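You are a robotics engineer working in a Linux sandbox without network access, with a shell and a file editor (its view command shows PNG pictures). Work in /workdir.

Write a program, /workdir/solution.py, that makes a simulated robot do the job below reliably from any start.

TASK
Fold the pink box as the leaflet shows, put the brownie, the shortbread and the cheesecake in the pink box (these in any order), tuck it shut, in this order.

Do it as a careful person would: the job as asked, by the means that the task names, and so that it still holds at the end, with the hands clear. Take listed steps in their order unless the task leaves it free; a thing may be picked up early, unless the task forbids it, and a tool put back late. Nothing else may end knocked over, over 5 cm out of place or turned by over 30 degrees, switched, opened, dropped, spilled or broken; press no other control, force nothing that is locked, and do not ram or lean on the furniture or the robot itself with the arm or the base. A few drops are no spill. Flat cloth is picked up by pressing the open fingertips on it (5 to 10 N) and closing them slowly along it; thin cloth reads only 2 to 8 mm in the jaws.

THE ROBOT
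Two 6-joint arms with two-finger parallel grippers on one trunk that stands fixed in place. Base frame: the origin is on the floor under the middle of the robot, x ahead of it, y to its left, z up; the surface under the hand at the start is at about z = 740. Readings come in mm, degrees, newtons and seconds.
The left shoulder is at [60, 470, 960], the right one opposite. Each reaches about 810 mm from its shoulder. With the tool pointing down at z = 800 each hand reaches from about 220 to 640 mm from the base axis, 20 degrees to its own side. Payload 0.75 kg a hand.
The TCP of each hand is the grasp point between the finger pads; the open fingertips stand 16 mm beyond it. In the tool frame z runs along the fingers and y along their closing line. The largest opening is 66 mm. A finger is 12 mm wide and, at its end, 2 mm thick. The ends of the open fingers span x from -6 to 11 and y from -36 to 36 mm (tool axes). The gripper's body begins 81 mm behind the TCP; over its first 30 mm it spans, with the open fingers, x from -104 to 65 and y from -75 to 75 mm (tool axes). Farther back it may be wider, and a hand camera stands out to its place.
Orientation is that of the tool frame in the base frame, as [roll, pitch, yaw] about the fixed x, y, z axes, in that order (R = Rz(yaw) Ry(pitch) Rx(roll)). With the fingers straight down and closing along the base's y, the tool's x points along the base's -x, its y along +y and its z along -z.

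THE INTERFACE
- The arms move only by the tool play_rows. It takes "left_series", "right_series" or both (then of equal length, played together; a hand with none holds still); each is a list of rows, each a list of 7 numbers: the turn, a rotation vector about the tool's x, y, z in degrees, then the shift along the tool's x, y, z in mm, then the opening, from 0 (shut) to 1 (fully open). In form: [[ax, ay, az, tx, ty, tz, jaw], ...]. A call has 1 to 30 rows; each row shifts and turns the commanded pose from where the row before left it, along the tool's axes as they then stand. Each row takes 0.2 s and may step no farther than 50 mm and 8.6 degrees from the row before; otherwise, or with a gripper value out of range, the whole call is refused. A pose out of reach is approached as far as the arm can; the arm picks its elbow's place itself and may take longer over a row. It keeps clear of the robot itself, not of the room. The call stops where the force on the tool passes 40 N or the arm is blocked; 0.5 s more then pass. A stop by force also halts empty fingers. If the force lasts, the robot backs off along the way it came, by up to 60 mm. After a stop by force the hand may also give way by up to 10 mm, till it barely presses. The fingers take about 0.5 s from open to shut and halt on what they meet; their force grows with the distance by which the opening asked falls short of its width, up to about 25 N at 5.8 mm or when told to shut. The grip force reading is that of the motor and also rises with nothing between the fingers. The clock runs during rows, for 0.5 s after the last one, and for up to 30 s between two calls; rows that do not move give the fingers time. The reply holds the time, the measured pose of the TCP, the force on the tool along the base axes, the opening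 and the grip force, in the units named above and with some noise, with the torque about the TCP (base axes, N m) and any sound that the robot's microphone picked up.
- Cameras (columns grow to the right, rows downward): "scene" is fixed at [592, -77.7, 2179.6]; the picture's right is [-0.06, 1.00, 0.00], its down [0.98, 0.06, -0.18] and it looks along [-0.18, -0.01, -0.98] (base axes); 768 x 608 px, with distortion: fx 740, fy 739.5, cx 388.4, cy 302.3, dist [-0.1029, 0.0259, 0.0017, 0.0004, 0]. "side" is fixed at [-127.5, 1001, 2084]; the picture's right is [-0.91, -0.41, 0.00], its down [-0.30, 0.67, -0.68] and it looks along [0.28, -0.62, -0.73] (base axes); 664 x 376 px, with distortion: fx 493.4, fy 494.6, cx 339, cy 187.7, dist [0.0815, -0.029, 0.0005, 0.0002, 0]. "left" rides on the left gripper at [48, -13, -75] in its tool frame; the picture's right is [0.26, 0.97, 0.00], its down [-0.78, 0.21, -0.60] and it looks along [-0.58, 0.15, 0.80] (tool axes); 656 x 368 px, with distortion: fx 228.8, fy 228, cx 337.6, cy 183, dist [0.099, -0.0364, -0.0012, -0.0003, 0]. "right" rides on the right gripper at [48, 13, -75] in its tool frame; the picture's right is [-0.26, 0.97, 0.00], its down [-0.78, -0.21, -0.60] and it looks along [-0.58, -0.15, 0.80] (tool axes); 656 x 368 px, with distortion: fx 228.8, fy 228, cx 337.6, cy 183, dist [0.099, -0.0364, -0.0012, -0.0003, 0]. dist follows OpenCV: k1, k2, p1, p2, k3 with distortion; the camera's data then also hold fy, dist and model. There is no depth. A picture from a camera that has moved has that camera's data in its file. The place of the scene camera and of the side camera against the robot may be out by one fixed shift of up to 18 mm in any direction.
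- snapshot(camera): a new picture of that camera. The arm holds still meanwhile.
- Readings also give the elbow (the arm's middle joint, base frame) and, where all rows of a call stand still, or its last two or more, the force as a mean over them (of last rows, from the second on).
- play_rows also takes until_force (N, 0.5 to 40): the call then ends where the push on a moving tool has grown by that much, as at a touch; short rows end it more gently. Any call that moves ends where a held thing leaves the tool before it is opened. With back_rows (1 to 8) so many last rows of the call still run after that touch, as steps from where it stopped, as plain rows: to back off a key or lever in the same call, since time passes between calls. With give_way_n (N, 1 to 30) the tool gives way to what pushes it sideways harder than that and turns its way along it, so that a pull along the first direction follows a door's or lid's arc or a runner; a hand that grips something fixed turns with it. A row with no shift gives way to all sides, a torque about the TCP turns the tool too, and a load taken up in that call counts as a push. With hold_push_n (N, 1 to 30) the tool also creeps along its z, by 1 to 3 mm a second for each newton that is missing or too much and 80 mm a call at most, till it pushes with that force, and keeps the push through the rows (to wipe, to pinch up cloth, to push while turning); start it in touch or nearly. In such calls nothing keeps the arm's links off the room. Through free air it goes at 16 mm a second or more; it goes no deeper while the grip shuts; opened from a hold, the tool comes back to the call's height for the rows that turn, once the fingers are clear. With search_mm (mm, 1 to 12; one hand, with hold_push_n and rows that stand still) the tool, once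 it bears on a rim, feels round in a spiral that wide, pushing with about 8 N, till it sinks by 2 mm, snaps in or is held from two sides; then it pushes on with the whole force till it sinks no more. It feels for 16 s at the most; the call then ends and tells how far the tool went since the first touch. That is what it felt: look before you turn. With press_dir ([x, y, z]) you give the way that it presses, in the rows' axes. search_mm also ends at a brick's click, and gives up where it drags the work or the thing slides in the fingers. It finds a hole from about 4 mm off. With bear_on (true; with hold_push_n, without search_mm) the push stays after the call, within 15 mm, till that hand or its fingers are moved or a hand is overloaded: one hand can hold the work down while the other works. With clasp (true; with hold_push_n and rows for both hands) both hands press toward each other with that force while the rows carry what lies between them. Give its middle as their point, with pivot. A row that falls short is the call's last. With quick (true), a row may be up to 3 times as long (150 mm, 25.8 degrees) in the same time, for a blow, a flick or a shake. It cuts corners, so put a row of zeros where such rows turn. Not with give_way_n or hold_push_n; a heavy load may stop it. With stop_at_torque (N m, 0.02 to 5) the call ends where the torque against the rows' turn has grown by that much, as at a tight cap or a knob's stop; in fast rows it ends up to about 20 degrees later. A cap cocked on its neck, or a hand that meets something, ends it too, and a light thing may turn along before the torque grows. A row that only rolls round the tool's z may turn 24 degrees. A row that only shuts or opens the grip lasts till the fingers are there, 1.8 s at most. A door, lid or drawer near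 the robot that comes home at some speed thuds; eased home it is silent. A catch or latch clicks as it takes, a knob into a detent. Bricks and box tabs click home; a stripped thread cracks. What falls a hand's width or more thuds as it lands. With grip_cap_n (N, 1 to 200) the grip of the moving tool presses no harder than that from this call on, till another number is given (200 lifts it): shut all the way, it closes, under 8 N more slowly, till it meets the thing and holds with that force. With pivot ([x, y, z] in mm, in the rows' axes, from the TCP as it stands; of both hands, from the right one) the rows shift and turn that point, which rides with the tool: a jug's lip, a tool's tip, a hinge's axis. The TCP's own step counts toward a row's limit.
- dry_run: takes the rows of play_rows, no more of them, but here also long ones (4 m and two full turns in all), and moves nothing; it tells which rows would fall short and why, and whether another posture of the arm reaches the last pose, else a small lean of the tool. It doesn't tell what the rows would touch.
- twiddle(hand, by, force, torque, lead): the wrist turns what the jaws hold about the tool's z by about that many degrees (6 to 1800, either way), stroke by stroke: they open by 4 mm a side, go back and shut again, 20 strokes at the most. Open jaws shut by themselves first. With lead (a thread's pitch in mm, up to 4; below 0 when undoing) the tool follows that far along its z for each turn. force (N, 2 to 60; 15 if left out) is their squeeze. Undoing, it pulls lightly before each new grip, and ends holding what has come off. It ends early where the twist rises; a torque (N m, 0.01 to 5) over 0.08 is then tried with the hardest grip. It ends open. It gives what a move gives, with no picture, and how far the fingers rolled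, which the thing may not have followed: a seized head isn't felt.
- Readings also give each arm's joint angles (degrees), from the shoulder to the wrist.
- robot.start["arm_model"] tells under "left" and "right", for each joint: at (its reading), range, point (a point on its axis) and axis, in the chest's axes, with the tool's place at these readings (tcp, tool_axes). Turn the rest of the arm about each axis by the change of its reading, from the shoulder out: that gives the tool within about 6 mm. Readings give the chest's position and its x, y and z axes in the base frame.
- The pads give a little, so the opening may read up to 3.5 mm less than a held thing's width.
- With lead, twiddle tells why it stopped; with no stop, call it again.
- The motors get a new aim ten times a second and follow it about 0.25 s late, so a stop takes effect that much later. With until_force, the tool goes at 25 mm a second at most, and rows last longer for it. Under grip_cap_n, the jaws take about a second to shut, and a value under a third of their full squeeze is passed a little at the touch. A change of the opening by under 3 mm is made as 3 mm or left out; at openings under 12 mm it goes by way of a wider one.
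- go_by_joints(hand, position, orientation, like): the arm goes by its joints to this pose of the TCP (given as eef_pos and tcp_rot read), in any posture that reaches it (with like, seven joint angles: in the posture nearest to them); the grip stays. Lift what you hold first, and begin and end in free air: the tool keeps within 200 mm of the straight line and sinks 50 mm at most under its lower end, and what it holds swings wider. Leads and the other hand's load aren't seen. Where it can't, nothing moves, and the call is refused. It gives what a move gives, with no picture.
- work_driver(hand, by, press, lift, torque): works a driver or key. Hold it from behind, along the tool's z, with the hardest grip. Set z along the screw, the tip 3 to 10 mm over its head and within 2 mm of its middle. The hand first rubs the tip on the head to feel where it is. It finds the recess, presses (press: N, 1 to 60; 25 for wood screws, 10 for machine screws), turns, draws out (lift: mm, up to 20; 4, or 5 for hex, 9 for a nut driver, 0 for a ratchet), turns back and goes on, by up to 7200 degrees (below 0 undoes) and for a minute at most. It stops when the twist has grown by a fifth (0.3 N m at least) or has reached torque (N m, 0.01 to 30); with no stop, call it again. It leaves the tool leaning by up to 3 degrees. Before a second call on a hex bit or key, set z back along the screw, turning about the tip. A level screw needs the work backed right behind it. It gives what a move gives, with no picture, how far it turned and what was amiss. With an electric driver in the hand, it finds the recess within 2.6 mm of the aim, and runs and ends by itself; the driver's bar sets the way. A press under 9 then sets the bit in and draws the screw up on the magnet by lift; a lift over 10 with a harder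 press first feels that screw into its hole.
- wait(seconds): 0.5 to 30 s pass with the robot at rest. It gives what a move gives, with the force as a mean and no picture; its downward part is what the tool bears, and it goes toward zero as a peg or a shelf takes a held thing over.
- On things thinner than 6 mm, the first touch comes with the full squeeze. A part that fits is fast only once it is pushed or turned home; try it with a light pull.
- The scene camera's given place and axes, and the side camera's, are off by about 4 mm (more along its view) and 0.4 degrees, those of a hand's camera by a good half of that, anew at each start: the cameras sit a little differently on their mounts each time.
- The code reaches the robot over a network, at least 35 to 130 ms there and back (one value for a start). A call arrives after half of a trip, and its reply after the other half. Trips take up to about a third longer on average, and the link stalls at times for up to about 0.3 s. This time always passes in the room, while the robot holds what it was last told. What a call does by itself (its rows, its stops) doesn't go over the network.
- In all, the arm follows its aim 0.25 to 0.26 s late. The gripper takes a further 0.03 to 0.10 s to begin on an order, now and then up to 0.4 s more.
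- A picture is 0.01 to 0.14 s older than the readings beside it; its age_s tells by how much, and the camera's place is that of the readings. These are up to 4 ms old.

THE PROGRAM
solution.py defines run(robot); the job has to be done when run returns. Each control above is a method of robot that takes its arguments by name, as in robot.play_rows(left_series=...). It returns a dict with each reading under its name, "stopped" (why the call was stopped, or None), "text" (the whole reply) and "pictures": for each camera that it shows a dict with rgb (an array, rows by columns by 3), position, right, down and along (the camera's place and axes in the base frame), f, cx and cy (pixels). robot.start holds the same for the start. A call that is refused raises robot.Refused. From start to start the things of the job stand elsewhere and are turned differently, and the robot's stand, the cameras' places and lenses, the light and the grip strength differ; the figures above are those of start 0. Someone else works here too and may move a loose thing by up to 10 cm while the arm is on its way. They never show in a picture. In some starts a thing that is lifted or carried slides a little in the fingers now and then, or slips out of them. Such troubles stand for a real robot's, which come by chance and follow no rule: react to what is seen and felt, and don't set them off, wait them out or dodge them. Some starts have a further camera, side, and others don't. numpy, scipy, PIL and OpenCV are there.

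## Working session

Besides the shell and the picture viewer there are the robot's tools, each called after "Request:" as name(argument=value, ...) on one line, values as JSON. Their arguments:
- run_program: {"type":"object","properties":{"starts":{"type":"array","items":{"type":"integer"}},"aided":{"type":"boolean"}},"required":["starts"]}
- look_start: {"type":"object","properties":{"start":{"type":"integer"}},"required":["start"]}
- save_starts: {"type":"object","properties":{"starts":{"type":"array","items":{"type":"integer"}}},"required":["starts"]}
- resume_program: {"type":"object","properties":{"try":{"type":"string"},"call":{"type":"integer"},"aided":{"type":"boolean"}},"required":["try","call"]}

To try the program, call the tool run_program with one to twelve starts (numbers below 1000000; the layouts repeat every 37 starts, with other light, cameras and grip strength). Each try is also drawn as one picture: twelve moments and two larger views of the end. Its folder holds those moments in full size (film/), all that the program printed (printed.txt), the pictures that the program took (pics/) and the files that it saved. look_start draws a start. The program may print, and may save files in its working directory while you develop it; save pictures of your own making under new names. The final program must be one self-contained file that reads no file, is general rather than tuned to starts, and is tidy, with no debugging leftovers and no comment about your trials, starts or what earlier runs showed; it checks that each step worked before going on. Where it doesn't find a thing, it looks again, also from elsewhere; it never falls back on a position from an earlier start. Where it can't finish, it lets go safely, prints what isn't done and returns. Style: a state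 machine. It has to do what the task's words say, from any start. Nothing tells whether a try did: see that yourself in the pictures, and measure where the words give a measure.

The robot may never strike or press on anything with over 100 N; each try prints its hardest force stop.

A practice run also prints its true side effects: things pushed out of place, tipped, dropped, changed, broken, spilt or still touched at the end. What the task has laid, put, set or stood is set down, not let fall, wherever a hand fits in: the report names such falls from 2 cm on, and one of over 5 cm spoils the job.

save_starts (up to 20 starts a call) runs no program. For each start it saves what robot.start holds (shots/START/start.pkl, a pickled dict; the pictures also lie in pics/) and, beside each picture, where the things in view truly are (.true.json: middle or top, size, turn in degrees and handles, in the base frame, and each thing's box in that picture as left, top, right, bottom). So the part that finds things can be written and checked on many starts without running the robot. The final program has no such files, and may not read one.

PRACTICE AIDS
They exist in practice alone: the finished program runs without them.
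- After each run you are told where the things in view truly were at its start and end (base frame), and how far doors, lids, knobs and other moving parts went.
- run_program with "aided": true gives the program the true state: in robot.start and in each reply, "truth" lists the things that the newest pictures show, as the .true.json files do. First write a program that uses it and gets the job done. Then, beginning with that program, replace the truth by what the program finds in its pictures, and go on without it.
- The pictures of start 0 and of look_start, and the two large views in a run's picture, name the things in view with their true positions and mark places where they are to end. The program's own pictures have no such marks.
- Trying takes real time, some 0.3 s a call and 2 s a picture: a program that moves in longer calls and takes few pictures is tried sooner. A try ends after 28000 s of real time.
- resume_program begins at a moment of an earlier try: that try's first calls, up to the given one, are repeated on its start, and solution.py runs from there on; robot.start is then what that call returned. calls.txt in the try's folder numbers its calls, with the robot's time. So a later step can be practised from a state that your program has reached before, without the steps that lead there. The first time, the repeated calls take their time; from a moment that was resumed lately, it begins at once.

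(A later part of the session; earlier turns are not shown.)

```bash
        B, A = true_state(T, room.angles); B = frame(job.delta*(1, 1, 0))@B; rec.update(box=B, angles=A, truth=T, fresh=list(spy.fresh))
    spy.log.append(rec)
    if SEE:
        _observe(self, views, name); rec.update(box1=room.box, angles1=dict(room.angles))
    if spy.truth:
        err = '' if not SEE else 'ERR %s %s' % (place_of(inv(B)@room.box), show({n: room.angles[n]-a for n, a in A.items() if abs(room.angles[n]-a) > 2.5}))
        changed = {n: a for n, a in A.items() if abs(a-getattr(job, 'last', {}).get(n, 0)) > 1.5 or n == name}; job.last = A
        print('    look', spy.n, name, place_of(B).round(), ' '.join('%s=%.0f' % (SH[n], a) for n, a in changed.items()), err)
        if SEE < 2: room.box = B; room.angles.update(A)
    else: print('    look', spy.n, name, place_of(room.box).round(), show(room.angles))
    self.touched = {}
_observe = getattr(Eyes, 'observe', None); Eyes.observe = observe
E
cat > /workdir/dev/tmpflat.py <<'E'
exec(open('/workdir/dev/cam.py').read()); _src = open('/workdir/dev/flat.py').read(); exec(_src[:_src.index('def calibrate')])
def sight_blank(view, box):
    pic = JOB[0].rig.robot.pic
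    if getattr(JOB[0].rig.robot._r, 'mock', 0): return (view, inv(view.pose)@box, np.eye(6)*.01)
    T, n, m, H = flat_fit(pic, inv(view.pose)@box)
    return (view, T, inv(H+1e-6*np.eye(6))) if n > 100 and m < .3 else None
E
cat > /workdir/dev/build.sh <<'E'
#!/bin/bash
# build.sh "RESUME=..;UNTIL=..;SEE=.." extra files
cd /workdir; { cat src/*.py dev/hooks.py; echo "RESUME = UNTIL = None; SEE = 2; VISITS = 99"; echo "$1"; shift; for f in "$@"; do cat dev/$f; done; } > solution.py; python3 -m py_compile solution.py
E
chmod +x /workdir/dev/build.sh
cat > /workdir/dev/mock2.py <<'E'
"""Kinematic stand-in: arms follow exactly, strokes leave what was expected."""
import sys,pickle,runpy,json,os,time
import numpy as np
from scipy.spatial.transform import Rotation as Ro
def go(S):
    st=pickle.load(open(f'/workdir/shots/{S}/start.pkl','rb')); st.pop('truth',None)
    things={t['name']:t for t in json.load(open(f'/workdir/shots/{S}/pics/000_scene.true.json'))['things']}
    G={'__name__':'sol'}; exec(compile(open('/workdir/solution.py').read(),'solution.py','exec'),G)
    class M:
        Refused=RuntimeError; mock=1
        def __init__(s):
            s.T={}; s.w={}; s.t=0
            for h in ('left','right'):
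                T=np.eye(4); T[:3,3]=st[h+'_eef_pos']; T[:3,:3]=Ro.from_euler('xyz',st[h+'_tcp_rot'],degrees=True).as_matrix(); s.T[h]=T; s.w[h]=66
            s.start=dict(st); s.start.update(s.rd())
        def rd(s):
            r=dict(stopped=None,text='',time_s=s.t,pictures=st['pictures'])
            for h in s.T: r.update({h+'_eef_pos':s.T[h][:3,3].tolist(),h+'_tcp_rot':Ro.from_matrix(s.T[h][:3,:3]).as_euler('xyz',degrees=True).tolist(),h+'_grip_width':max(s.w[h],8),h+'_force':[0,0,0],h+'_ft_torque':[0,0,0],h+'_joint angles':[0]*7,h+'_gripper_force':0})
            return r
        def play_rows(s,**k):
            n=0
            for h in s.T:
                for r in k.get(h+'_series',[]):
                    assert np.linalg.norm(r[:3])<=8.6 and np.linalg.norm(r[3:6])<=50
                    D=np.eye(4); D[:3,:3]=Ro.from_rotvec(np.radians(r[:3])).as_matrix(); D[:3,3]=r[3:6]; s.T[h]=s.T[h]@D; s.w[h]=66*r[6]
                n=max(n,len(k.get(h+'_series',[])))
            assert 0<n<=30; s.t+=.6+.2*n
            return s.rd()
        def snapshot(s,camera): return s.rd()
        def wait(s,seconds): s.t+=seconds; return s.rd()
    E=G['Eyes']; ot=G['on_table']
    E.observe=lambda self,views,name: None
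    E.find_cake=lambda self,name: ot(*things[name]['centre'][:2],things[name]['yaw'])
    G['find_cake']=lambda view,name,*a,**k: G['JOB'][0].room.cakes[name]
    G['sight_blank']=lambda view,box:(view,np.linalg.inv(view.pose)@box,np.eye(6)*.01)
    G['save']=lambda *a:None; G['RESUME']=None; G['packed']=lambda p:None
    os.makedirs('/tmp/mock',exist_ok=True); os.chdir('/tmp/mock'); G['run'](M())
for S in sys.argv[1:]: print('#### start',S); go(S)
E
cd /workdir; dev/build.sh "SEE=0" tmpflat.py; time python3 dev/mock2.py 23 2>&1 | tail -80
```

```text
#### start 23
Done: survey the table
  cal [4, 8] [0. 0. 0. 0. 0. 0.] [0. 0. 0. 0. 0. 0.]
Done: calibrate the arms
Done: set the cakes aside
  > 36 79s drag (-50, -15) -90 0 [ 399. -150.   90.] margin 59
  > 53 110s drag (-50, -15) -90 0 [ 399. -150.   90.] margin 59
  > 70 141s drag (-50, -15) -90 0 [ 399. -150.   90.] margin 59
  > 87 171s drag (-50, -15) -90 0 [ 399. -150.   90.] margin 59
  > 104 201s drag (-50, -15) -90 0 [ 399. -150.   90.] margin 59
  > 121 231s drag (-50, -15) -90 0 [ 399. -150.   90.] margin 59
  > 138 261s drag (-50, -15) -90 0 [ 399. -150.   90.] margin 59
  > 155 292s drag (-50, -15) -90 0 [ 399. -150.   90.] margin 59
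  > 172 322s drag (-50, -15) -90 0 [ 399. -150.   90.] margin 59
  > 189 352s drag (-50, -15) -90 0 [ 399. -150.   90.] margin 59
  > 206 382s drag (-50, -15) -90 0 [ 399. -150.   90.] margin 59
  > 223 412s drag (-50, -15) -90 0 [ 399. -150.   90.] margin 59
  > 240 443s drag (-50, -15) -90 0 [ 399. -150.   90.] margin 59
  > 257 473s drag (-50, -15) -90 0 [ 399. -150.   90.] margin 59
  > 274 503s drag (-50, -15) -90 0 [ 399. -150.   90.] margin 59
  > 291 533s drag (-50, -15) -90 0 [ 399. -150.   90.] margin 59
Not done: raise the far side, raise the near side, turn in the far back ear, turn in the near back ear, turn in the near front ear, turn in the far front ear, raise the inner wall, lock the front wall, raise the far wing, raise the flap, raise the near wing, square the near back ear, square the far back ear, raise the back wall, put in the cheesecake, put in the shortbread, put in the brownie, tuck the box shut
END raise the far side calls 306 sim 561 real 58 cpu 58
real	0m58.616s
user	0m58.030s
sys	0m0.191s
```

```bash
cd /workdir; ls; wc -l src/*.py dev/*.py | tail -60; cat dev/build.sh
```

```text
__pycache__
dev
pics
runs
shots
solution.py
src
start0
    30 dev/e7.py
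    30 dev/e8.py
    20 dev/e9.py
    14 dev/f1.py
    11 dev/f10.py
    18 dev/f11.py
    12 dev/f12.py
    10 dev/f13.py
    11 dev/f14.py
    10 dev/f15.py
    17 dev/f16.py
    12 dev/f17.py
    17 dev/f18.py
    15 dev/f19.py
     8 dev/f2.py
    31 dev/f20.py
    14 dev/f21.py
    12 dev/f22.py
    15 dev/f3.py
     8 dev/f4.py
     8 dev/f5.py
     9 dev/f6.py
     9 dev/f7.py
     7 dev/f8.py
    14 dev/f9.py
    70 dev/flat.py
    17 dev/g1.py
     8 dev/g2.py
     9 dev/g3.py
    32 dev/g4.py
    20 dev/g5.py
    16 dev/g6.py
    26 dev/geo.py
   111 dev/hooks.py
    12 dev/kin.py
    18 dev/kinlib.py
    64 dev/lib0.py
    33 dev/med.py
    33 dev/mock.py
    38 dev/mock2.py
    14 dev/mont.py
    43 dev/opt.py
    17 dev/rect.py
   131 dev/rig.py
    39 dev/s1.py
    35 dev/s2.py
    23 dev/s3.py
    18 dev/s4.py
    31 dev/s5.py
    13 dev/s6.py
    16 dev/s7.py
    16 dev/s8.py
    25 dev/t1.py
    14 dev/t2.py
     6 dev/tmpflat.py
    17 dev/top.py
    72 dev/vis0.py
   378 dev/xf.py
    14 dev/xp.py
  3991 total
#!/bin/bash
# build.sh "RESUME=..;UNTIL=..;SEE=.." extra files
cd /workdir; { cat src/*.py dev/hooks.py; echo "RESUME = UNTIL = None; SEE = 2; VISITS = 99"; echo "$1"; shift; for f in "$@"; do cat dev/$f; done; } > solution.py; python3 -m py_compile solution.py
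```

```bash
cd /workdir; cat src/a_geometry.py src/b_arm.py
```

```text
"""Folds the pink box as the leaflet shows, puts the three cakes in it and tucks it shut.

The job is a state machine (class Job). Each state looks at the work, does one stroke on it and looks again;
it is left only when the pictures show that its step is done. Units: mm, degrees, newtons, seconds.
"""
import re
from collections import Counter, namedtuple
from functools import partial
from itertools import product

import cv2
import numpy as np
from scipy.optimize import least_squares
from scipy.spatial.transform import Rotation

TABLE = 740.


class Trouble(Exception):
    """A stroke could not be finished."""


# ------------------------------------------------------------------------------------------------ geometry
inv, norm = np.linalg.inv, np.linalg.norm
X, Y, Z = np.eye(3)


def cos(angle):
    return np.cos(np.radians(angle))


def sin(angle):
    return np.sin(np.radians(angle))


def polar(length, angle):
    return length * np.array([cos(angle), sin(angle)])


def heading(vector):
    return np.degrees(np.arctan2(vector[1], vector[0]))


def wrap(angle, period=360.):
    return (angle + period / 2) % period - period / 2


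def unit(vector):
    return vector / (norm(vector, axis=-1, keepdims=True) + 1e-12)


def sweep(start, end, step):
    """Values from start to end, both included, at most `step` apart."""
    return np.linspace(start, end, int(np.ceil(abs(end - start) / step)) + 1)


def rotm(degrees):
    return cv2.Rodrigues(np.radians(degrees, dtype=float))[0]


def rotvec(R):
    return np.degrees(Rotation.from_matrix(R).as_rotvec())


def Ry(angle):
    c, s = cos(angle), sin(angle)
    return np.array([[c, 0, s], [0, 1, 0], [-s, 0, c]])


def Rz(angle):
    c, s = cos(angle), sin(angle)
    return np.array([[c, -s, 0], [s, c, 0], [0, 0, 1]])


def frame(p=(0, 0, 0), R=np.eye(3)):
    T = np.eye(4)
    T[:3, :3], T[:3, 3] = R, p
    return T


def on_table(x, y, turn):
    return frame((x, y, TABLE), Rz(turn))


def place_of(T):
    return np.array([T[0, 3], T[1, 3], heading(T[:, 0])])


def apply(T, points):
    return np.asarray(points, float) @ T[:3, :3].T + T[:3, 3]


def twist(x):
    return frame(x[:3], rotm(x[3:]))


def untwist(T):
    return np.r_[T[:3, 3], rotvec(T[:3, :3])]


def raised(T, height):
    return frame(height * Z) @ T


def between(A, B, t):
    return frame(A[:3, 3] + t * (B[:3, 3] - A[:3, 3]), A[:3, :3] @ rotm(t * rotvec(A[:3, :3].T @ B[:3, :3])))


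def shell(bounds, step):
    """Points on the faces of a block."""
    grid = np.stack(np.meshgrid(*[sweep(low, high, step) for low, high in bounds], indexing='ij'), -1)
    outside = np.ones(grid.shape[:3], bool)
    outside[1:-1, 1:-1, 1:-1] = False
    return grid[outside]


def off_block(points, bounds):
    """Distance of each point from a block; negative inside it."""
    low, high = np.array(bounds, float).T
    beyond = np.maximum(low - points, points - high)
    return norm(np.maximum(beyond, 0), axis=-1) + np.minimum(beyond.max(-1), 0)


# ------------------------------------------------------------------------------------------------ the robot
# Hand poses have the tool's axes and lie midway between the fingertips.
TIP = 16.                                       # fingertips beyond the TCP
WIDE = 66.                                      # largest opening
CHISEL = (-2., 10.3)                            # a fingertip's edge, along the tool's x
BODY = (((-30, 35), (-80, 80), (-118, -90)), ((35, 65), (-30, 30), (-115, -84)),
        ((-104, -30), (-25, 25), (-150, -100)), ((-35, 35), (-35, 35), (-250, -116)))
FINGER = np.array([(0, -2, 10.3, 0, 2), (45, -20, 21, 4, 24), (65, -28, 26, 2, 28), (88, -20, 20, 0, 25)])
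BODY_POINTS = np.vstack([shell(block, 45) for block in BODY])
FINGER_POINTS = np.array([(x, y, -back) for back, *sizes in np.vstack([FINGER, FINGER[:2].mean(0)])
                          for x in sizes[:2] for y in sizes[2:]])

UPPER, FORE, WRIST = np.array([59.5, 0, 300.]), 300., 199.7 + TIP
Q_MIN = np.array([-175., -104, 2, -175, -105, -175])
Q_MAX = np.array([175., 70, 178, 175, 126, 175])
FRICTION = np.array([.22, .6, .48, .2, .2, .2])           # dead band of each joint, degrees
STIFFNESS = np.array([90., 280, 240, 55, 100, 20])        # N m / rad

Point = namedtuple('Point', 'pose gap force', defaults=(None, (0, 0, 0)))
Aim = namedtuple('Aim', 'motors point lead')


def as_point(point):
    return point if isinstance(point, Point) else Point(point)


def hand(p, looks, lean=0., roll=0., finger=0.):
    """Pose with a fingertip's lowest corner at p. The camera faces the heading `looks`; the fingers point `lean`
    degrees toward that heading and `roll` degrees to its left. That fingertip lies `finger` left of the middle."""
    R = Rz(looks) @ rotm([roll, 0, 0]) @ Ry(-lean) @ np.diag([-1., 1, -1])
    return frame(p, R) @ frame((-np.interp(lean, (-4, 4), CHISEL), -finger, 0))


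def hand_points(pose, gap):
    finger = FINGER_POINTS + gap / 2 * Y
    return apply(pose, np.vstack([BODY_POINTS, finger, finger * (1, -1, 1)]))


def off_hand(points, pose, gap):
    """Least distance of the points from the hand."""
    if not len(points):
        return np.inf
    p = apply(inv(pose), points)
    back, aside = -p[:, 2], abs(p[:, 1]) - gap / 2
    x0, x1, y0, y1 = (np.interp(back, FINGER[:, 0], column) for column in FINGER.T[1:])
    beyond = np.stack([np.maximum(x0 - p[:, 0], p[:, 0] - x1), np.maximum(y0 - aside, aside - y1),
                       np.maximum(-back, back - 90)], 1)
    fingers = norm(np.maximum(beyond, 0), axis=1) + np.minimum(beyond.max(1), 0)
    return min(fingers.min(), *(off_block(p, block).min() for block in BODY))


class Arm:
    """One arm: its kinematics, its readings and what it was last told."""

    def __init__(self, name, start):
        self.name = name
        self.side = 1. if name == 'right' else -1.
        self.shoulder = np.array([60., -470 * self.side, 960.])
        self.offset = np.zeros(6)                   # true joint angles less the motors' readings
        self.bias = np.zeros(6)                     # how far the joints come to rest short of their aims
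        self.read(start)
        self.given_mount = self.mount = inv(self.reading) @ camera_pose(start['pictures'][name])
        self.aim = Aim(self.reading, Point(self.pose, self.width), np.zeros(6))

    def read(self, reply):
        R = Rotation.from_euler('xyz', reply[self.name + '_tcp_rot'], degrees=True).as_matrix()
        self.reading = frame(reply[self.name + '_eef_pos'], R) @ frame(TIP * Z)
        q = self.ik(self.reading)
        self.q = np.delete(np.array(reply[self.name + '_joint angles'], float), 2) if q is None else q
        self.width = reply[self.name + '_grip_width']

    @property
    def pose(self):
        return self.fk(self.q + self.offset)

    @property
    def goal(self):
        return self.aim.point.pose

    def fk(self, q):
        turn = Rz(self.side * q[0])
        fore = turn @ Ry(q[1] + q[2])
        R = fore @ Rz(self.side * q[3]) @ Ry(q[4]) @ Rz(self.side * q[5])
        return frame(self.shoulder + turn @ Ry(q[1]) @ UPPER + FORE * fore[:, 2] + WRIST * R[:, 2], R)

    def ik(self, T):
        wrist = T[:3, 3] - WRIST * T[:3, 2] - self.shoulder
        upper = norm(UPPER)
        c = (wrist @ wrist - upper ** 2 - FORE ** 2) / (2 * upper * FORE)
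        if abs(c) > 1:
            return None
        bend, crank = np.arccos(c), np.arctan2(UPPER[0], UPPER[2])
        lift = np.arctan2(norm(wrist[:2]), wrist[2]) - np.arctan2(FORE * np.sin(bend), upper + FORE * np.cos(bend))
        q1, q2, q3 = heading(wrist), np.degrees(lift - crank), np.degrees(bend + crank)
        W = (Rz(q1) @ Ry(q2 + q3)).T @ T[:3, :3]
        q5 = np.degrees(np.arccos(np.clip(W[2, 2], -1, 1)))
        return np.array([self.side * q1, q2, q3, self.side * heading(W[:2, 2]), q5,
                         self.side * heading([-W[2, 0], W[2, 1]])])

    def room(self, T):
        """Degrees to the nearest joint limit or singular posture; negative where T is out of reach."""
        q = self.ik(T)
        if q is None:
            return -30.
        q = q - self.offset
        return min((q - Q_MIN).min(), (Q_MAX - q).min(), (q[2] - 20) / 2, (q[4] - 8) / 2, 130 - abs(q[3]))

    def swing(self, A, B, step=6):
        """Poses from A to B with the joints turning evenly."""
        q0, q1 = self.ik(A), self.ik(B)
        if q0 is None or q1 is None:
            raise Trouble('the %s arm cannot reach that far' % self.name)
        return [self.fk(q0 + t * (q1 - q0)) for t in sweep(0, 1, step / (abs(q1 - q0).max() + 1))[1:]]

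    def jacobian(self, q):
        """Motion of the hand (m, rad) per radian of each joint."""
        T = self.fk(q)
        nudged = [self.fk(q + .01 * joint) for joint in np.eye(6)]
        return np.stack([np.r_[np.degrees(N[:3, 3] - T[:3, 3]) / 1000, rotvec(N[:3, :3] @ T[:3, :3].T)] / .01
                         for N in nudged], 1)

    def wind_up(self, q, force, lead):
        """Degrees by which the soft joints' aims must run ahead for the fingertips to press with this force."""
        if not np.any(force):
            return np.zeros(6)
        J = self.jacobian(q)
        firm = np.clip((-force[2] - 8) / 10, 0, 1)
        from_lead = np.linalg.solve(J.T, STIFFNESS * np.radians(lead))[2]
        return np.degrees(J[:3].T @ (force - firm * from_lead * Z) / STIFFNESS)

    def aims(self, way, step, turn):
        """The motors' aims along a way, in short steps. Each joint's aim leads by its dead band as it moves."""
        last, lead, q_last, aims = self.aim.point, self.aim.lead, self.ik(self.goal), []
        for point in map(as_point, way):
            gap, force = last.gap if point.gap is None else point.gap, np.array(point.force, float)
            change = point.pose - last.pose
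            far = max(norm(change[:3, 3]), norm(change[:3, 3] - TIP * change[:3, 2]), norm(force - last.force))
            rows = max(far / step, norm(rotvec(last.pose[:3, :3].T @ point.pose[:3, :3])) / turn, .5)
            for t in sweep(0, 1, 1.0001 / rows)[1:]:
                at = Point(between(last.pose, point.pose, t), last.gap + t * (gap - last.gap),
                           last.force + t * (force - last.force))
                q = self.ik(at.pose)
                if q is None or (q - self.offset > Q_MAX - 1).any() or (q - self.offset < Q_MIN + 1).any():
                    raise Trouble('the %s arm cannot reach that far' % self.name)
                if q_last is not None:
                    lead = np.clip(lead + 4 * (q - q_last), -FRICTION, FRICTION)
                motors = q - self.offset + self.bias + lead + self.wind_up(q, at.force, lead)
                aims.append(Aim(self.fk(motors), at, lead))
                q_last = q
            last = Point(point.pose, gap, force)
        return aims

    def correction(self):
        """An aim that takes up what the joints still miss their goal by."""
        wanted = self.ik(self.goal) - self.offset
        miss, lead = wanted - self.q, self.aim.lead
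        lagging = (miss * lead > 0) & (abs(lead) > .8 * FRICTION)
        self.bias = self.bias + np.where(lagging, .6, .25) * np.clip(miss, -1, 1)
        lead = np.where(abs(miss) > .07, .85 * np.sign(miss) * FRICTION, .7 * lead)
        return Aim(self.fk(wanted + self.bias + lead), self.aim.point, lead)

    def halt(self):
        """After a stop the robot aims at the pose that it reads."""
        self.aim = Aim(self.reading, Point(self.pose, self.aim.point.gap), np.zeros(6))

    def resume(self):
        """At rest in free air, the readings tell what the robot aims at."""
        self.aim = Aim(self.fk(self.q + self.bias + self.aim.lead), Point(self.pose, self.aim.point.gap), self.aim.lead)


class Rig:
    """Moves the arms through true hand poses (base frame) and takes pictures."""

    def __init__(self, robot):
        self.robot = robot
        self.left, self.right = self.arms = Arm('left', robot.start), Arm('right', robot.start)
        self.clicks = 0

    def take(self, reply):
        for arm in self.arms:
            arm.read(reply)
        heard = re.search(r'heard:(.*)', reply['text'])
        self.clicks += heard.group(1).count('click') if heard else 0
        return reply

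    def wait(self, seconds):
        self.take(self.robot.wait(seconds=seconds))

    def view(self, arm=None):
        """A picture from this arm's hand, or from the scene camera."""
        name = arm.name if arm else 'scene'
        return View(self.robot.snapshot(camera=name)['pictures'][name], arm)

    @staticmethod
    def row(A, B):
        step = inv(A @ frame(-TIP * Z)) @ B @ frame(-TIP * Z)
        return np.r_[rotvec(step[:3, :3]), step[:3, 3]]

    def play(self, plans, **options):
        """Sends each arm's aims as rows. A call that ends only because a grip changed is taken up again."""
        count = max(map(len, plans.values()))
        todo = [{arm: plan[min(i, len(plan) - 1)] for arm, plan in plans.items()} for i in range(count)]
        while todo:
            series, done = {arm.name + '_series': [] for arm in plans}, [0]
            while len(done) <= 30 and done[-1] < len(todo):
                aims = todo[done[-1]]
                steps = np.array([self.row(arm.aim.motors, aim.motors) for arm, aim in aims.items()])
                parts = max(1, np.ceil(np.max(norm(steps.reshape(-1, 2, 3), axis=2) / (8.4, 48))))
                for arm, aim in aims.items():
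                    motors = between(arm.aim.motors, aim.motors, 1 / parts)
                    opening = np.clip(aim.point.gap / WIDE, 0, 1)
                    series[arm.name + '_series'].append(np.r_[self.row(arm.aim.motors, motors), opening].tolist())
                    arm.aim = aim._replace(motors=motors)
                done.append(done[-1] + int(parts == 1))
            stopped = self.take(self.robot.play_rows(**series, **options))['stopped']
            if stopped and 'left the tool' in stopped:
                row = re.search(r'row (\d+)', stopped)
                for arm in plans:
                    arm.aim = arm.aim._replace(motors=arm.reading)
                todo = todo[min(done[int(row.group(1)) if row else -1], len(todo) - 1):]
            elif stopped:
                for arm in plans:
                    arm.halt()
                raise Trouble(stopped.split(';')[0])
            else:
                todo = todo[done[-1]:]

    def move(self, ways, step=40., turn=7., rest=0, grip=None):
        """Each arm follows its way, by at most `step` and `turn` a row, and then stands for `rest` rows."""
        plans = {arm: arm.aims(list(way) + list(way[-1:]) * rest, step, turn) for arm, way in ways.items()}
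        self.play(plans, **({} if grip is None else {'grip_cap_n': grip}))

    def settle(self, arm, within=1.):
        for _ in range(4):
            if norm((arm.goal - arm.pose)[:3, 3]) > within:
                self.play({arm: [arm.correction()] * 2})
```

```bash
cd /workdir; cat src/c_box.py src/d_sight.py src/d_tfit.py
```

```text
# ------------------------------------------------------------------------------------------------ the things
# Box frame: origin under the middle of the base, u (x) toward the front wall, v (y) across, z up. The box is
# worked with its front toward the left arm, so that the side at +v is the one near the robot.
CARD = 3.
WALL, RIM, INNER, LID = 51.1, 6.7, 48.9, 183.3          # from crease to crease, or to the free edge
CAKES = {'cheesecake': (65., 42., 23.), 'shortbread': (65., 40., 19.), 'brownie': (50., 50., 22.)}


class Panel:
    """A flat piece of the blank. It turns up about a crease through `pivot`, from which it lies toward `out`."""

    def __init__(self, parent, pivot, out, outline):
        self.parent, self.pivot, self.out = parent, np.r_[pivot, CARD / 2], np.r_[out, 0.]
        outline = np.array(outline, np.float32)
        self.outline = (outline if cv2.contourArea(outline, True) > 0 else outline[::-1]).astype(float)
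        self.width = ((self.outline - pivot) @ out).max()
        spots = product(*map(partial(sweep, step=12), self.outline.min(0), self.outline.max(0)))
        self.points = np.array([(*spot, CARD / 2) for spot in spots if cv2.pointPolygonTest(outline, spot, True) > -3])

    def hinge(self, angle):
        R = rotm(angle * np.array([self.out[1], -self.out[0], 0]))
        return frame(self.pivot - R @ self.pivot, R)


def cut_blank():
    def mirrored(*half):
        return list(half) + [(u, -v) for u, v in half[::-1]]

    panels = {
        'base': Panel(None, (0, 0), (0, 0), mirrored((96.6, 91.5), (-96.6, 91.5))),
        'front': Panel('base', (96.6, 0), (1, 0), mirrored((147.7, 92), (96.6, 92))),
        'rim': Panel('front', (147.7, 0), (1, 0), mirrored((154.4, 88.5), (147.7, 88.5))),
        'inner': Panel('rim', (154.4, 0), (1, 0), mirrored((203.3, 32.5), (206.3, 34.5), (206.3, 66), (203.3, 68),
                                                           (203.3, 86), (154.4, 88.5))),
        'back': Panel('base', (-96.6, 0), (-1, 0), mirrored((-96.6, 92), (-147.7, 92))),
        'lid': Panel('back', (-147.7, 0), (-1, 0), mirrored((-147.7, 87.2), (-331, 87.2))),
        'flap': Panel('lid', (-331, 0), (-1, 0), mirrored((-331, 83), (-374.5, 70.5)))}
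    side = np.array([(93.2, 91.5), (93.2, 142.7), (-93.2, 142.7), (-93.2, 91.5)])
    wing = np.array([(-155, 87.2), (-156, 95), (-162, 105), (-178, 118), (-202, 130.5), (-308, 130.5), (-325, 87.2)])
    ear = np.array([(93.2, 94.5), (152.3, 94.5), (152.3, 131), (132.5, 141), (93.2, 141)])
    for name, v in (('far', -1), ('near', 1)):
        panels[name + ' side'] = Panel('base', (0, 91.5 * v), (0, v), side * (1, v))
        panels[name + ' wing'] = Panel('lid', (0, 87.2 * v), (0, v), wing * (1, v))
        for end, u in (('front', 1), ('back', -1)):
            panels['%s %s ear' % (name, end)] = Panel(name + ' side', (93.2 * u, 0), (u, 0), ear * (u, v))
    return panels


PANELS = cut_blank()


def unfolded(angles):
    """Where each panel lies in the box frame, for these crease angles."""
    poses = {}
    for name, panel in PANELS.items():
        poses[name] = poses[panel.parent] @ panel.hinge(angles.get(name, 0.)) if panel.parent else np.eye(4)
    return poses


def card_points(angles):
    return np.vstack([apply(pose, PANELS[name].points) for name, pose in unfolded(angles).items()])


def cake_block(name):
    length, width, height = CAKES[name]
    return (-length / 2, length / 2), (-width / 2, width / 2), (0, height)


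class Room:
    """What is known of the box, of the cakes and of what the hands must keep clear of."""
    PLATFORM = ((-300, 180), (-800, 800), (0, 832))          # the robot's own stand

    def __init__(self):
        self.box = None                                      # pose of the box frame
        self.angles = {name: 0. for name in PANELS if name != 'base'}
        self.cakes = {}                                      # pose of each cake, at the middle of its foot
        self.leaflet = None                                  # pose of the middle of its foot, and half its width
        self.table_from = None                               # the table is known to reach this near the robot

    def standing_card(self):
        points = card_points(self.angles)
        return apply(self.box, points[points[:, 2] > 7]) if self.box is not None else np.zeros((0, 3))

    def cake_points(self, but=None):
        return np.vstack([np.zeros((0, 3))] + [apply(pose, shell(cake_block(name), 8))
                                               for name, pose in self.cakes.items() if name != but])

    def off_leaflet(self, points):
        if self.leaflet is None:
            return np.inf
        pose, half = self.leaflet
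        x, y, z = apply(inv(pose), points).T
        return np.max([.85 * (.6 * z - x), abs(y) - half, z - 300], 0).min()

    def off_fixtures(self, points):
        return min(off_block(points, self.PLATFORM).min(), self.off_leaflet(points))


# ------------------------------------------------------------------------------------------------ sight
# Colour of each cake's top against the table's: log of red, then of green and blue over red.
CAKE_TINTS = {'cheesecake': (.05, -.8, .16), 'shortbread': (.42, .23, .36), 'brownie': (-.35, .02, .4)}
TINT_SPREAD = np.array([.25, .09, .22])
SIGHT = np.array([-sin(17), 0, cos(17)])        # the middle of what the open fingers leave free, in tool axes


def camera_pose(picture):
    axes = np.stack([picture['right'], picture['down'], picture['along']], 1)
    return frame(picture['position'], Rotation.from_matrix(axes).as_matrix())


def viewing(arm, eye, target, looks):
    """Hand pose that has the camera at `eye` and the target in its free field."""
    R = hand((0, 0, 0), looks)[:3, :3]
    axis = np.cross(R @ SIGHT, unit(target - eye))
    R = rotm(unit(axis) * np.degrees(np.arcsin(min(1, norm(axis))))) @ R
    return frame(eye - R @ arm.mount[:3, 3], R)


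class View:
    """One picture with the pose of its camera. Its colours are split into shares of pink card, wood and grey."""

    def __init__(self, picture, arm=None):
        self.arm, self.q = arm, arm and arm.q
        self.pose = arm.pose @ arm.mount if arm else camera_pose(picture)
        self.focal = np.array([picture['f'], picture.get('fy', picture['f'])])
        self.centre = np.array([picture['cx'], picture['cy']])
        self.distortion = picture.get('dist', np.zeros(5))
        self.rgb = cv2.GaussianBlur(picture['rgb'].astype(np.float32), (0, 0), .7)
        r, g, b = np.moveaxis(self.rgb + 2, -1, 0)
        self.table_colour = self.typical((b < .66 * g) & (r > 1.3 * g) & (r > 45), (130, 80, 32))
        pink = self.typical((b > .85 * g) & (r > 1.2 * g) & (r > 90), (190, 130, 135))
        shares = self.rgb @ inv(np.array([pink, self.table_colour, (128, 128, 128)])).astype(np.float32)
        self.pink, self.wood, self.grey = np.moveaxis(shares, -1, 0).copy()

    def typical(self, mask, usual):
        return np.median(self.rgb[mask][::3], 0) if mask.sum() > 1500 else np.array(usual, np.float32)

    def pixels(self, points, pose=None):
        p = apply(inv(self.pose if pose is None else pose), points)
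        x, y = np.moveaxis(np.clip(p[..., :2] / np.maximum(p[..., 2:], 1e-3), -1.9, 1.9), -1, 0)
        k1, k2, p1, p2, k3 = self.distortion
        r2 = np.minimum(x * x + y * y, 3.2)
        gain = 1 + r2 * (k1 + r2 * (k2 + r2 * k3))
        return self.centre + self.focal * np.stack([x * gain + 2 * p1 * x * y + p2 * (r2 + 2 * x * x),
                                                    y * gain + 2 * p2 * x * y + p1 * (r2 + 2 * y * y)], -1)

    @staticmethod
    def sample(image, pixels):
        return cv2.remap(image, pixels.astype(np.float32), None, cv2.INTER_LINEAR)

    def plan(self, image, xs, ys, z):
        """The image laid out on a level plane, its rows at xs and its columns at ys."""
        return self.sample(image, self.pixels(np.stack(np.broadcast_arrays(xs[:, None], ys, z), -1)))

    def cast(self, points, z):
        """Where the camera sees these points against a level plane."""
        eye = self.pose[:3, 3]
        return (eye + (points - eye) * (z - eye[2]) / (points[:, 2:] - eye[2]))[:, :2]

    def tint(self):
        """Colours against those of the wood nearby, so that glare and shade count for little."""
        weight = np.float32((self.wood > .45) & (self.wood > 3 * abs(self.pink)) & (self.wood > self.grey))[..., None]
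        size = int(60 * self.focal[0] / (self.pose[2, 3] - TABLE))
        sums = np.dstack([self.rgb * weight, weight])
        sums = cv2.blur(cv2.blur(sums, (size, size)), (size, size)) + .02 * np.float32([*self.table_colour, 1])
        t = np.log((self.rgb + 4) / (sums[..., :3] / sums[..., 3:] + 4))
        return t - t[..., :1] * np.float32([0, 1, 1])

    def is_pink(self):
        return (self.pink > .3) & (self.pink > 1.5 * self.wood) & (self.pink > self.grey)

    def is_wood(self):
        return (self.wood > .25) & (self.wood > 2 * abs(self.pink)) & (self.wood > 1.5 * self.grey)


def best_match(view, image, z, centre, reach, mm, stencils):
    """Slides each stencil over the image's plan around `centre`. Gives the best score, its place and its key."""
    size = len(next(iter(stencils.values()))) // 2
    xs, ys = (middle + mm * np.arange(-size - half // mm, size + half // mm + 1) for middle, half in zip(centre, reach))
    plan, found = view.plan(image, xs, ys, z), []
    for key, stencil in stencils.items():
        _, score, _, (column, row) = cv2.minMaxLoc(cv2.matchTemplate(plan, stencil, cv2.TM_CCORR))
        found.append((score, xs[row + size], ys[column + size], key))
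    return max(found)


def painted(outlines, size, mm):
    """A square stencil that is 1 inside these outlines."""
    stencil = np.zeros((2 * size + 1, 2 * size + 1), np.uint8)
    for outline in outlines:
        cv2.fillPoly(stencil, [np.int32(np.round(16 * (outline[:, ::-1] / mm + size)))], 1, shift=4)
    return stencil.astype(np.float32)


def find_box(view, angles, centre, reach, turns, mm=4.):
    """Rough pose of the box by its outline, or None."""
    faces = [apply(pose, np.insert(PANELS[name].outline, 2, CARD / 2, 1)) for name, pose in unfolded(angles).items()]
    stencils = {}
    for turn in turns:
        pose = on_table(*centre, turn)
        stencil = painted([view.cast(apply(pose, face), TABLE) - centre for face in faces], int(420 / mm), mm)
        stencils[turn] = stencil / stencil.sum()
    score, *place = best_match(view, np.float32(view.is_pink()) - view.is_wood(), TABLE, centre, reach, mm, stencils)
    return on_table(*place) if score > .55 else None


def find_cake(view, name, centre, reach, foot=TABLE, mm=1.):
    """Pose of a cake by its top face, or None."""
    length, width, height = CAKES[name]
    tint, own = view.tint() / TINT_SPREAD, CAKE_TINTS[name] / TINT_SPREAD
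    share = np.clip(tint @ own / (own @ own), 0, 1.3)
    likeness = np.minimum(share, 1) * np.exp(-(norm(tint - share[..., None] * own, axis=-1) / 2) ** 4)
    corners, size, stencils = shell(cake_block(name), 100), int(56 / mm), {}
    for turn in np.arange(0, 90 if length == width else 180, 2. * mm):
        seen = view.cast(apply(frame((*centre, foot), Rz(turn)), corners), foot + height) - centre
        top, whole = (painted([cv2.convexHull(np.float32(part))[:, 0]], size, mm) for part in (seen[1::2], seen))
        ring = cv2.dilate(whole, cv2.getStructuringElement(cv2.MORPH_ELLIPSE, (2 * int(7 / mm) + 1,) * 2)) - whole
        stencils[turn] = top / top.sum() - ring / ring.sum()
    score, x, y, turn = best_match(view, np.float32(likeness), foot + height, centre, reach, mm, stencils)
    view.score = score
    return frame((x, y, foot), Rz(turn)) if score > .3 else None


def find_leaflet(view, mm=3.):
    """The foot of the leaflet, which is the near edge of a large white patch: its pose and half its length."""
    xs, ys = np.arange(420, 790, mm), np.arange(-700, 350, mm)
    tint = view.tint()
    white = view.plan(np.float32((tint[..., 0] > -.1) & (tint[..., 1] > .3) & (tint[..., 2] > .95)), xs, ys, TABLE)
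    white = cv2.morphologyEx(np.uint8(white > .5), cv2.MORPH_CLOSE, np.ones((5, 5), np.uint8))
    white = cv2.morphologyEx(white, cv2.MORPH_OPEN, np.ones((3, 3), np.uint8))
    patches = [patch for patch in cv2.findContours(white, cv2.RETR_EXTERNAL, cv2.CHAIN_APPROX_NONE)[0]
               if np.ptp(patch[:, 0, 0]) * mm > 150]
    if not patches:
        return None
    hull = cv2.convexHull(min(patches, key=lambda patch: patch[:, 0, 1].min()))
    corners = cv2.approxPolyDP(hull, 2, True)[:, 0, ::-1] * mm + (xs[0], ys[0])
    a, b = max(zip(corners, np.roll(corners, -1, 0)), key=lambda edge: edge[1][1] - edge[0][1])
    pose = on_table(*(a + b) / 2, heading(b - a) - 90)
    return pose, norm(b - a) / 2 + 5


def calibrate(arms, sightings, box):
    """Sets the arms' joint offsets and camera seats so that their sightings of the blank agree; gives its pose."""
    spread = np.r_[np.tile([1, .6, .6, 2, 2, 2.5, 2, 2, 2, .3, .3, .3], 2), 30, 30, 1, 5]
    weights = [np.linalg.cholesky(inv(.5 * covariance + np.diag([.4] * 3 + [.08] * 3) ** 2)).T
               for _, _, covariance in sightings]

    def moved(x):
        return frame(box[:3, 3] + x[24:27], Rz(x[27]) @ box[:3, :3])

    def misfit(scaled):
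        x, misses = scaled * spread, []
        for (view, seen, _), weight in zip(sightings, weights):
            own = x[12 * arms.index(view.arm):][:12]
            camera = view.arm.fk(view.q + own[:6]) @ view.arm.given_mount @ twist(own[6:])
            misses.append(weight @ untwist(inv(camera) @ moved(x) @ inv(seen)))
        return np.concatenate(misses + [scaled])

    x = least_squares(misfit, np.zeros(28), loss='soft_l1', f_scale=2).x * spread
    for arm, own in zip(arms, x[:24].reshape(2, 12)):
        motors = arm.ik(arm.goal) - arm.offset
        arm.offset, arm.mount = own[:6], arm.given_mount @ twist(own[6:])
        arm.aim = arm.aim._replace(point=arm.aim.point._replace(pose=arm.fk(motors + arm.offset)))
    return on_table(*place_of(moved(x)))
```

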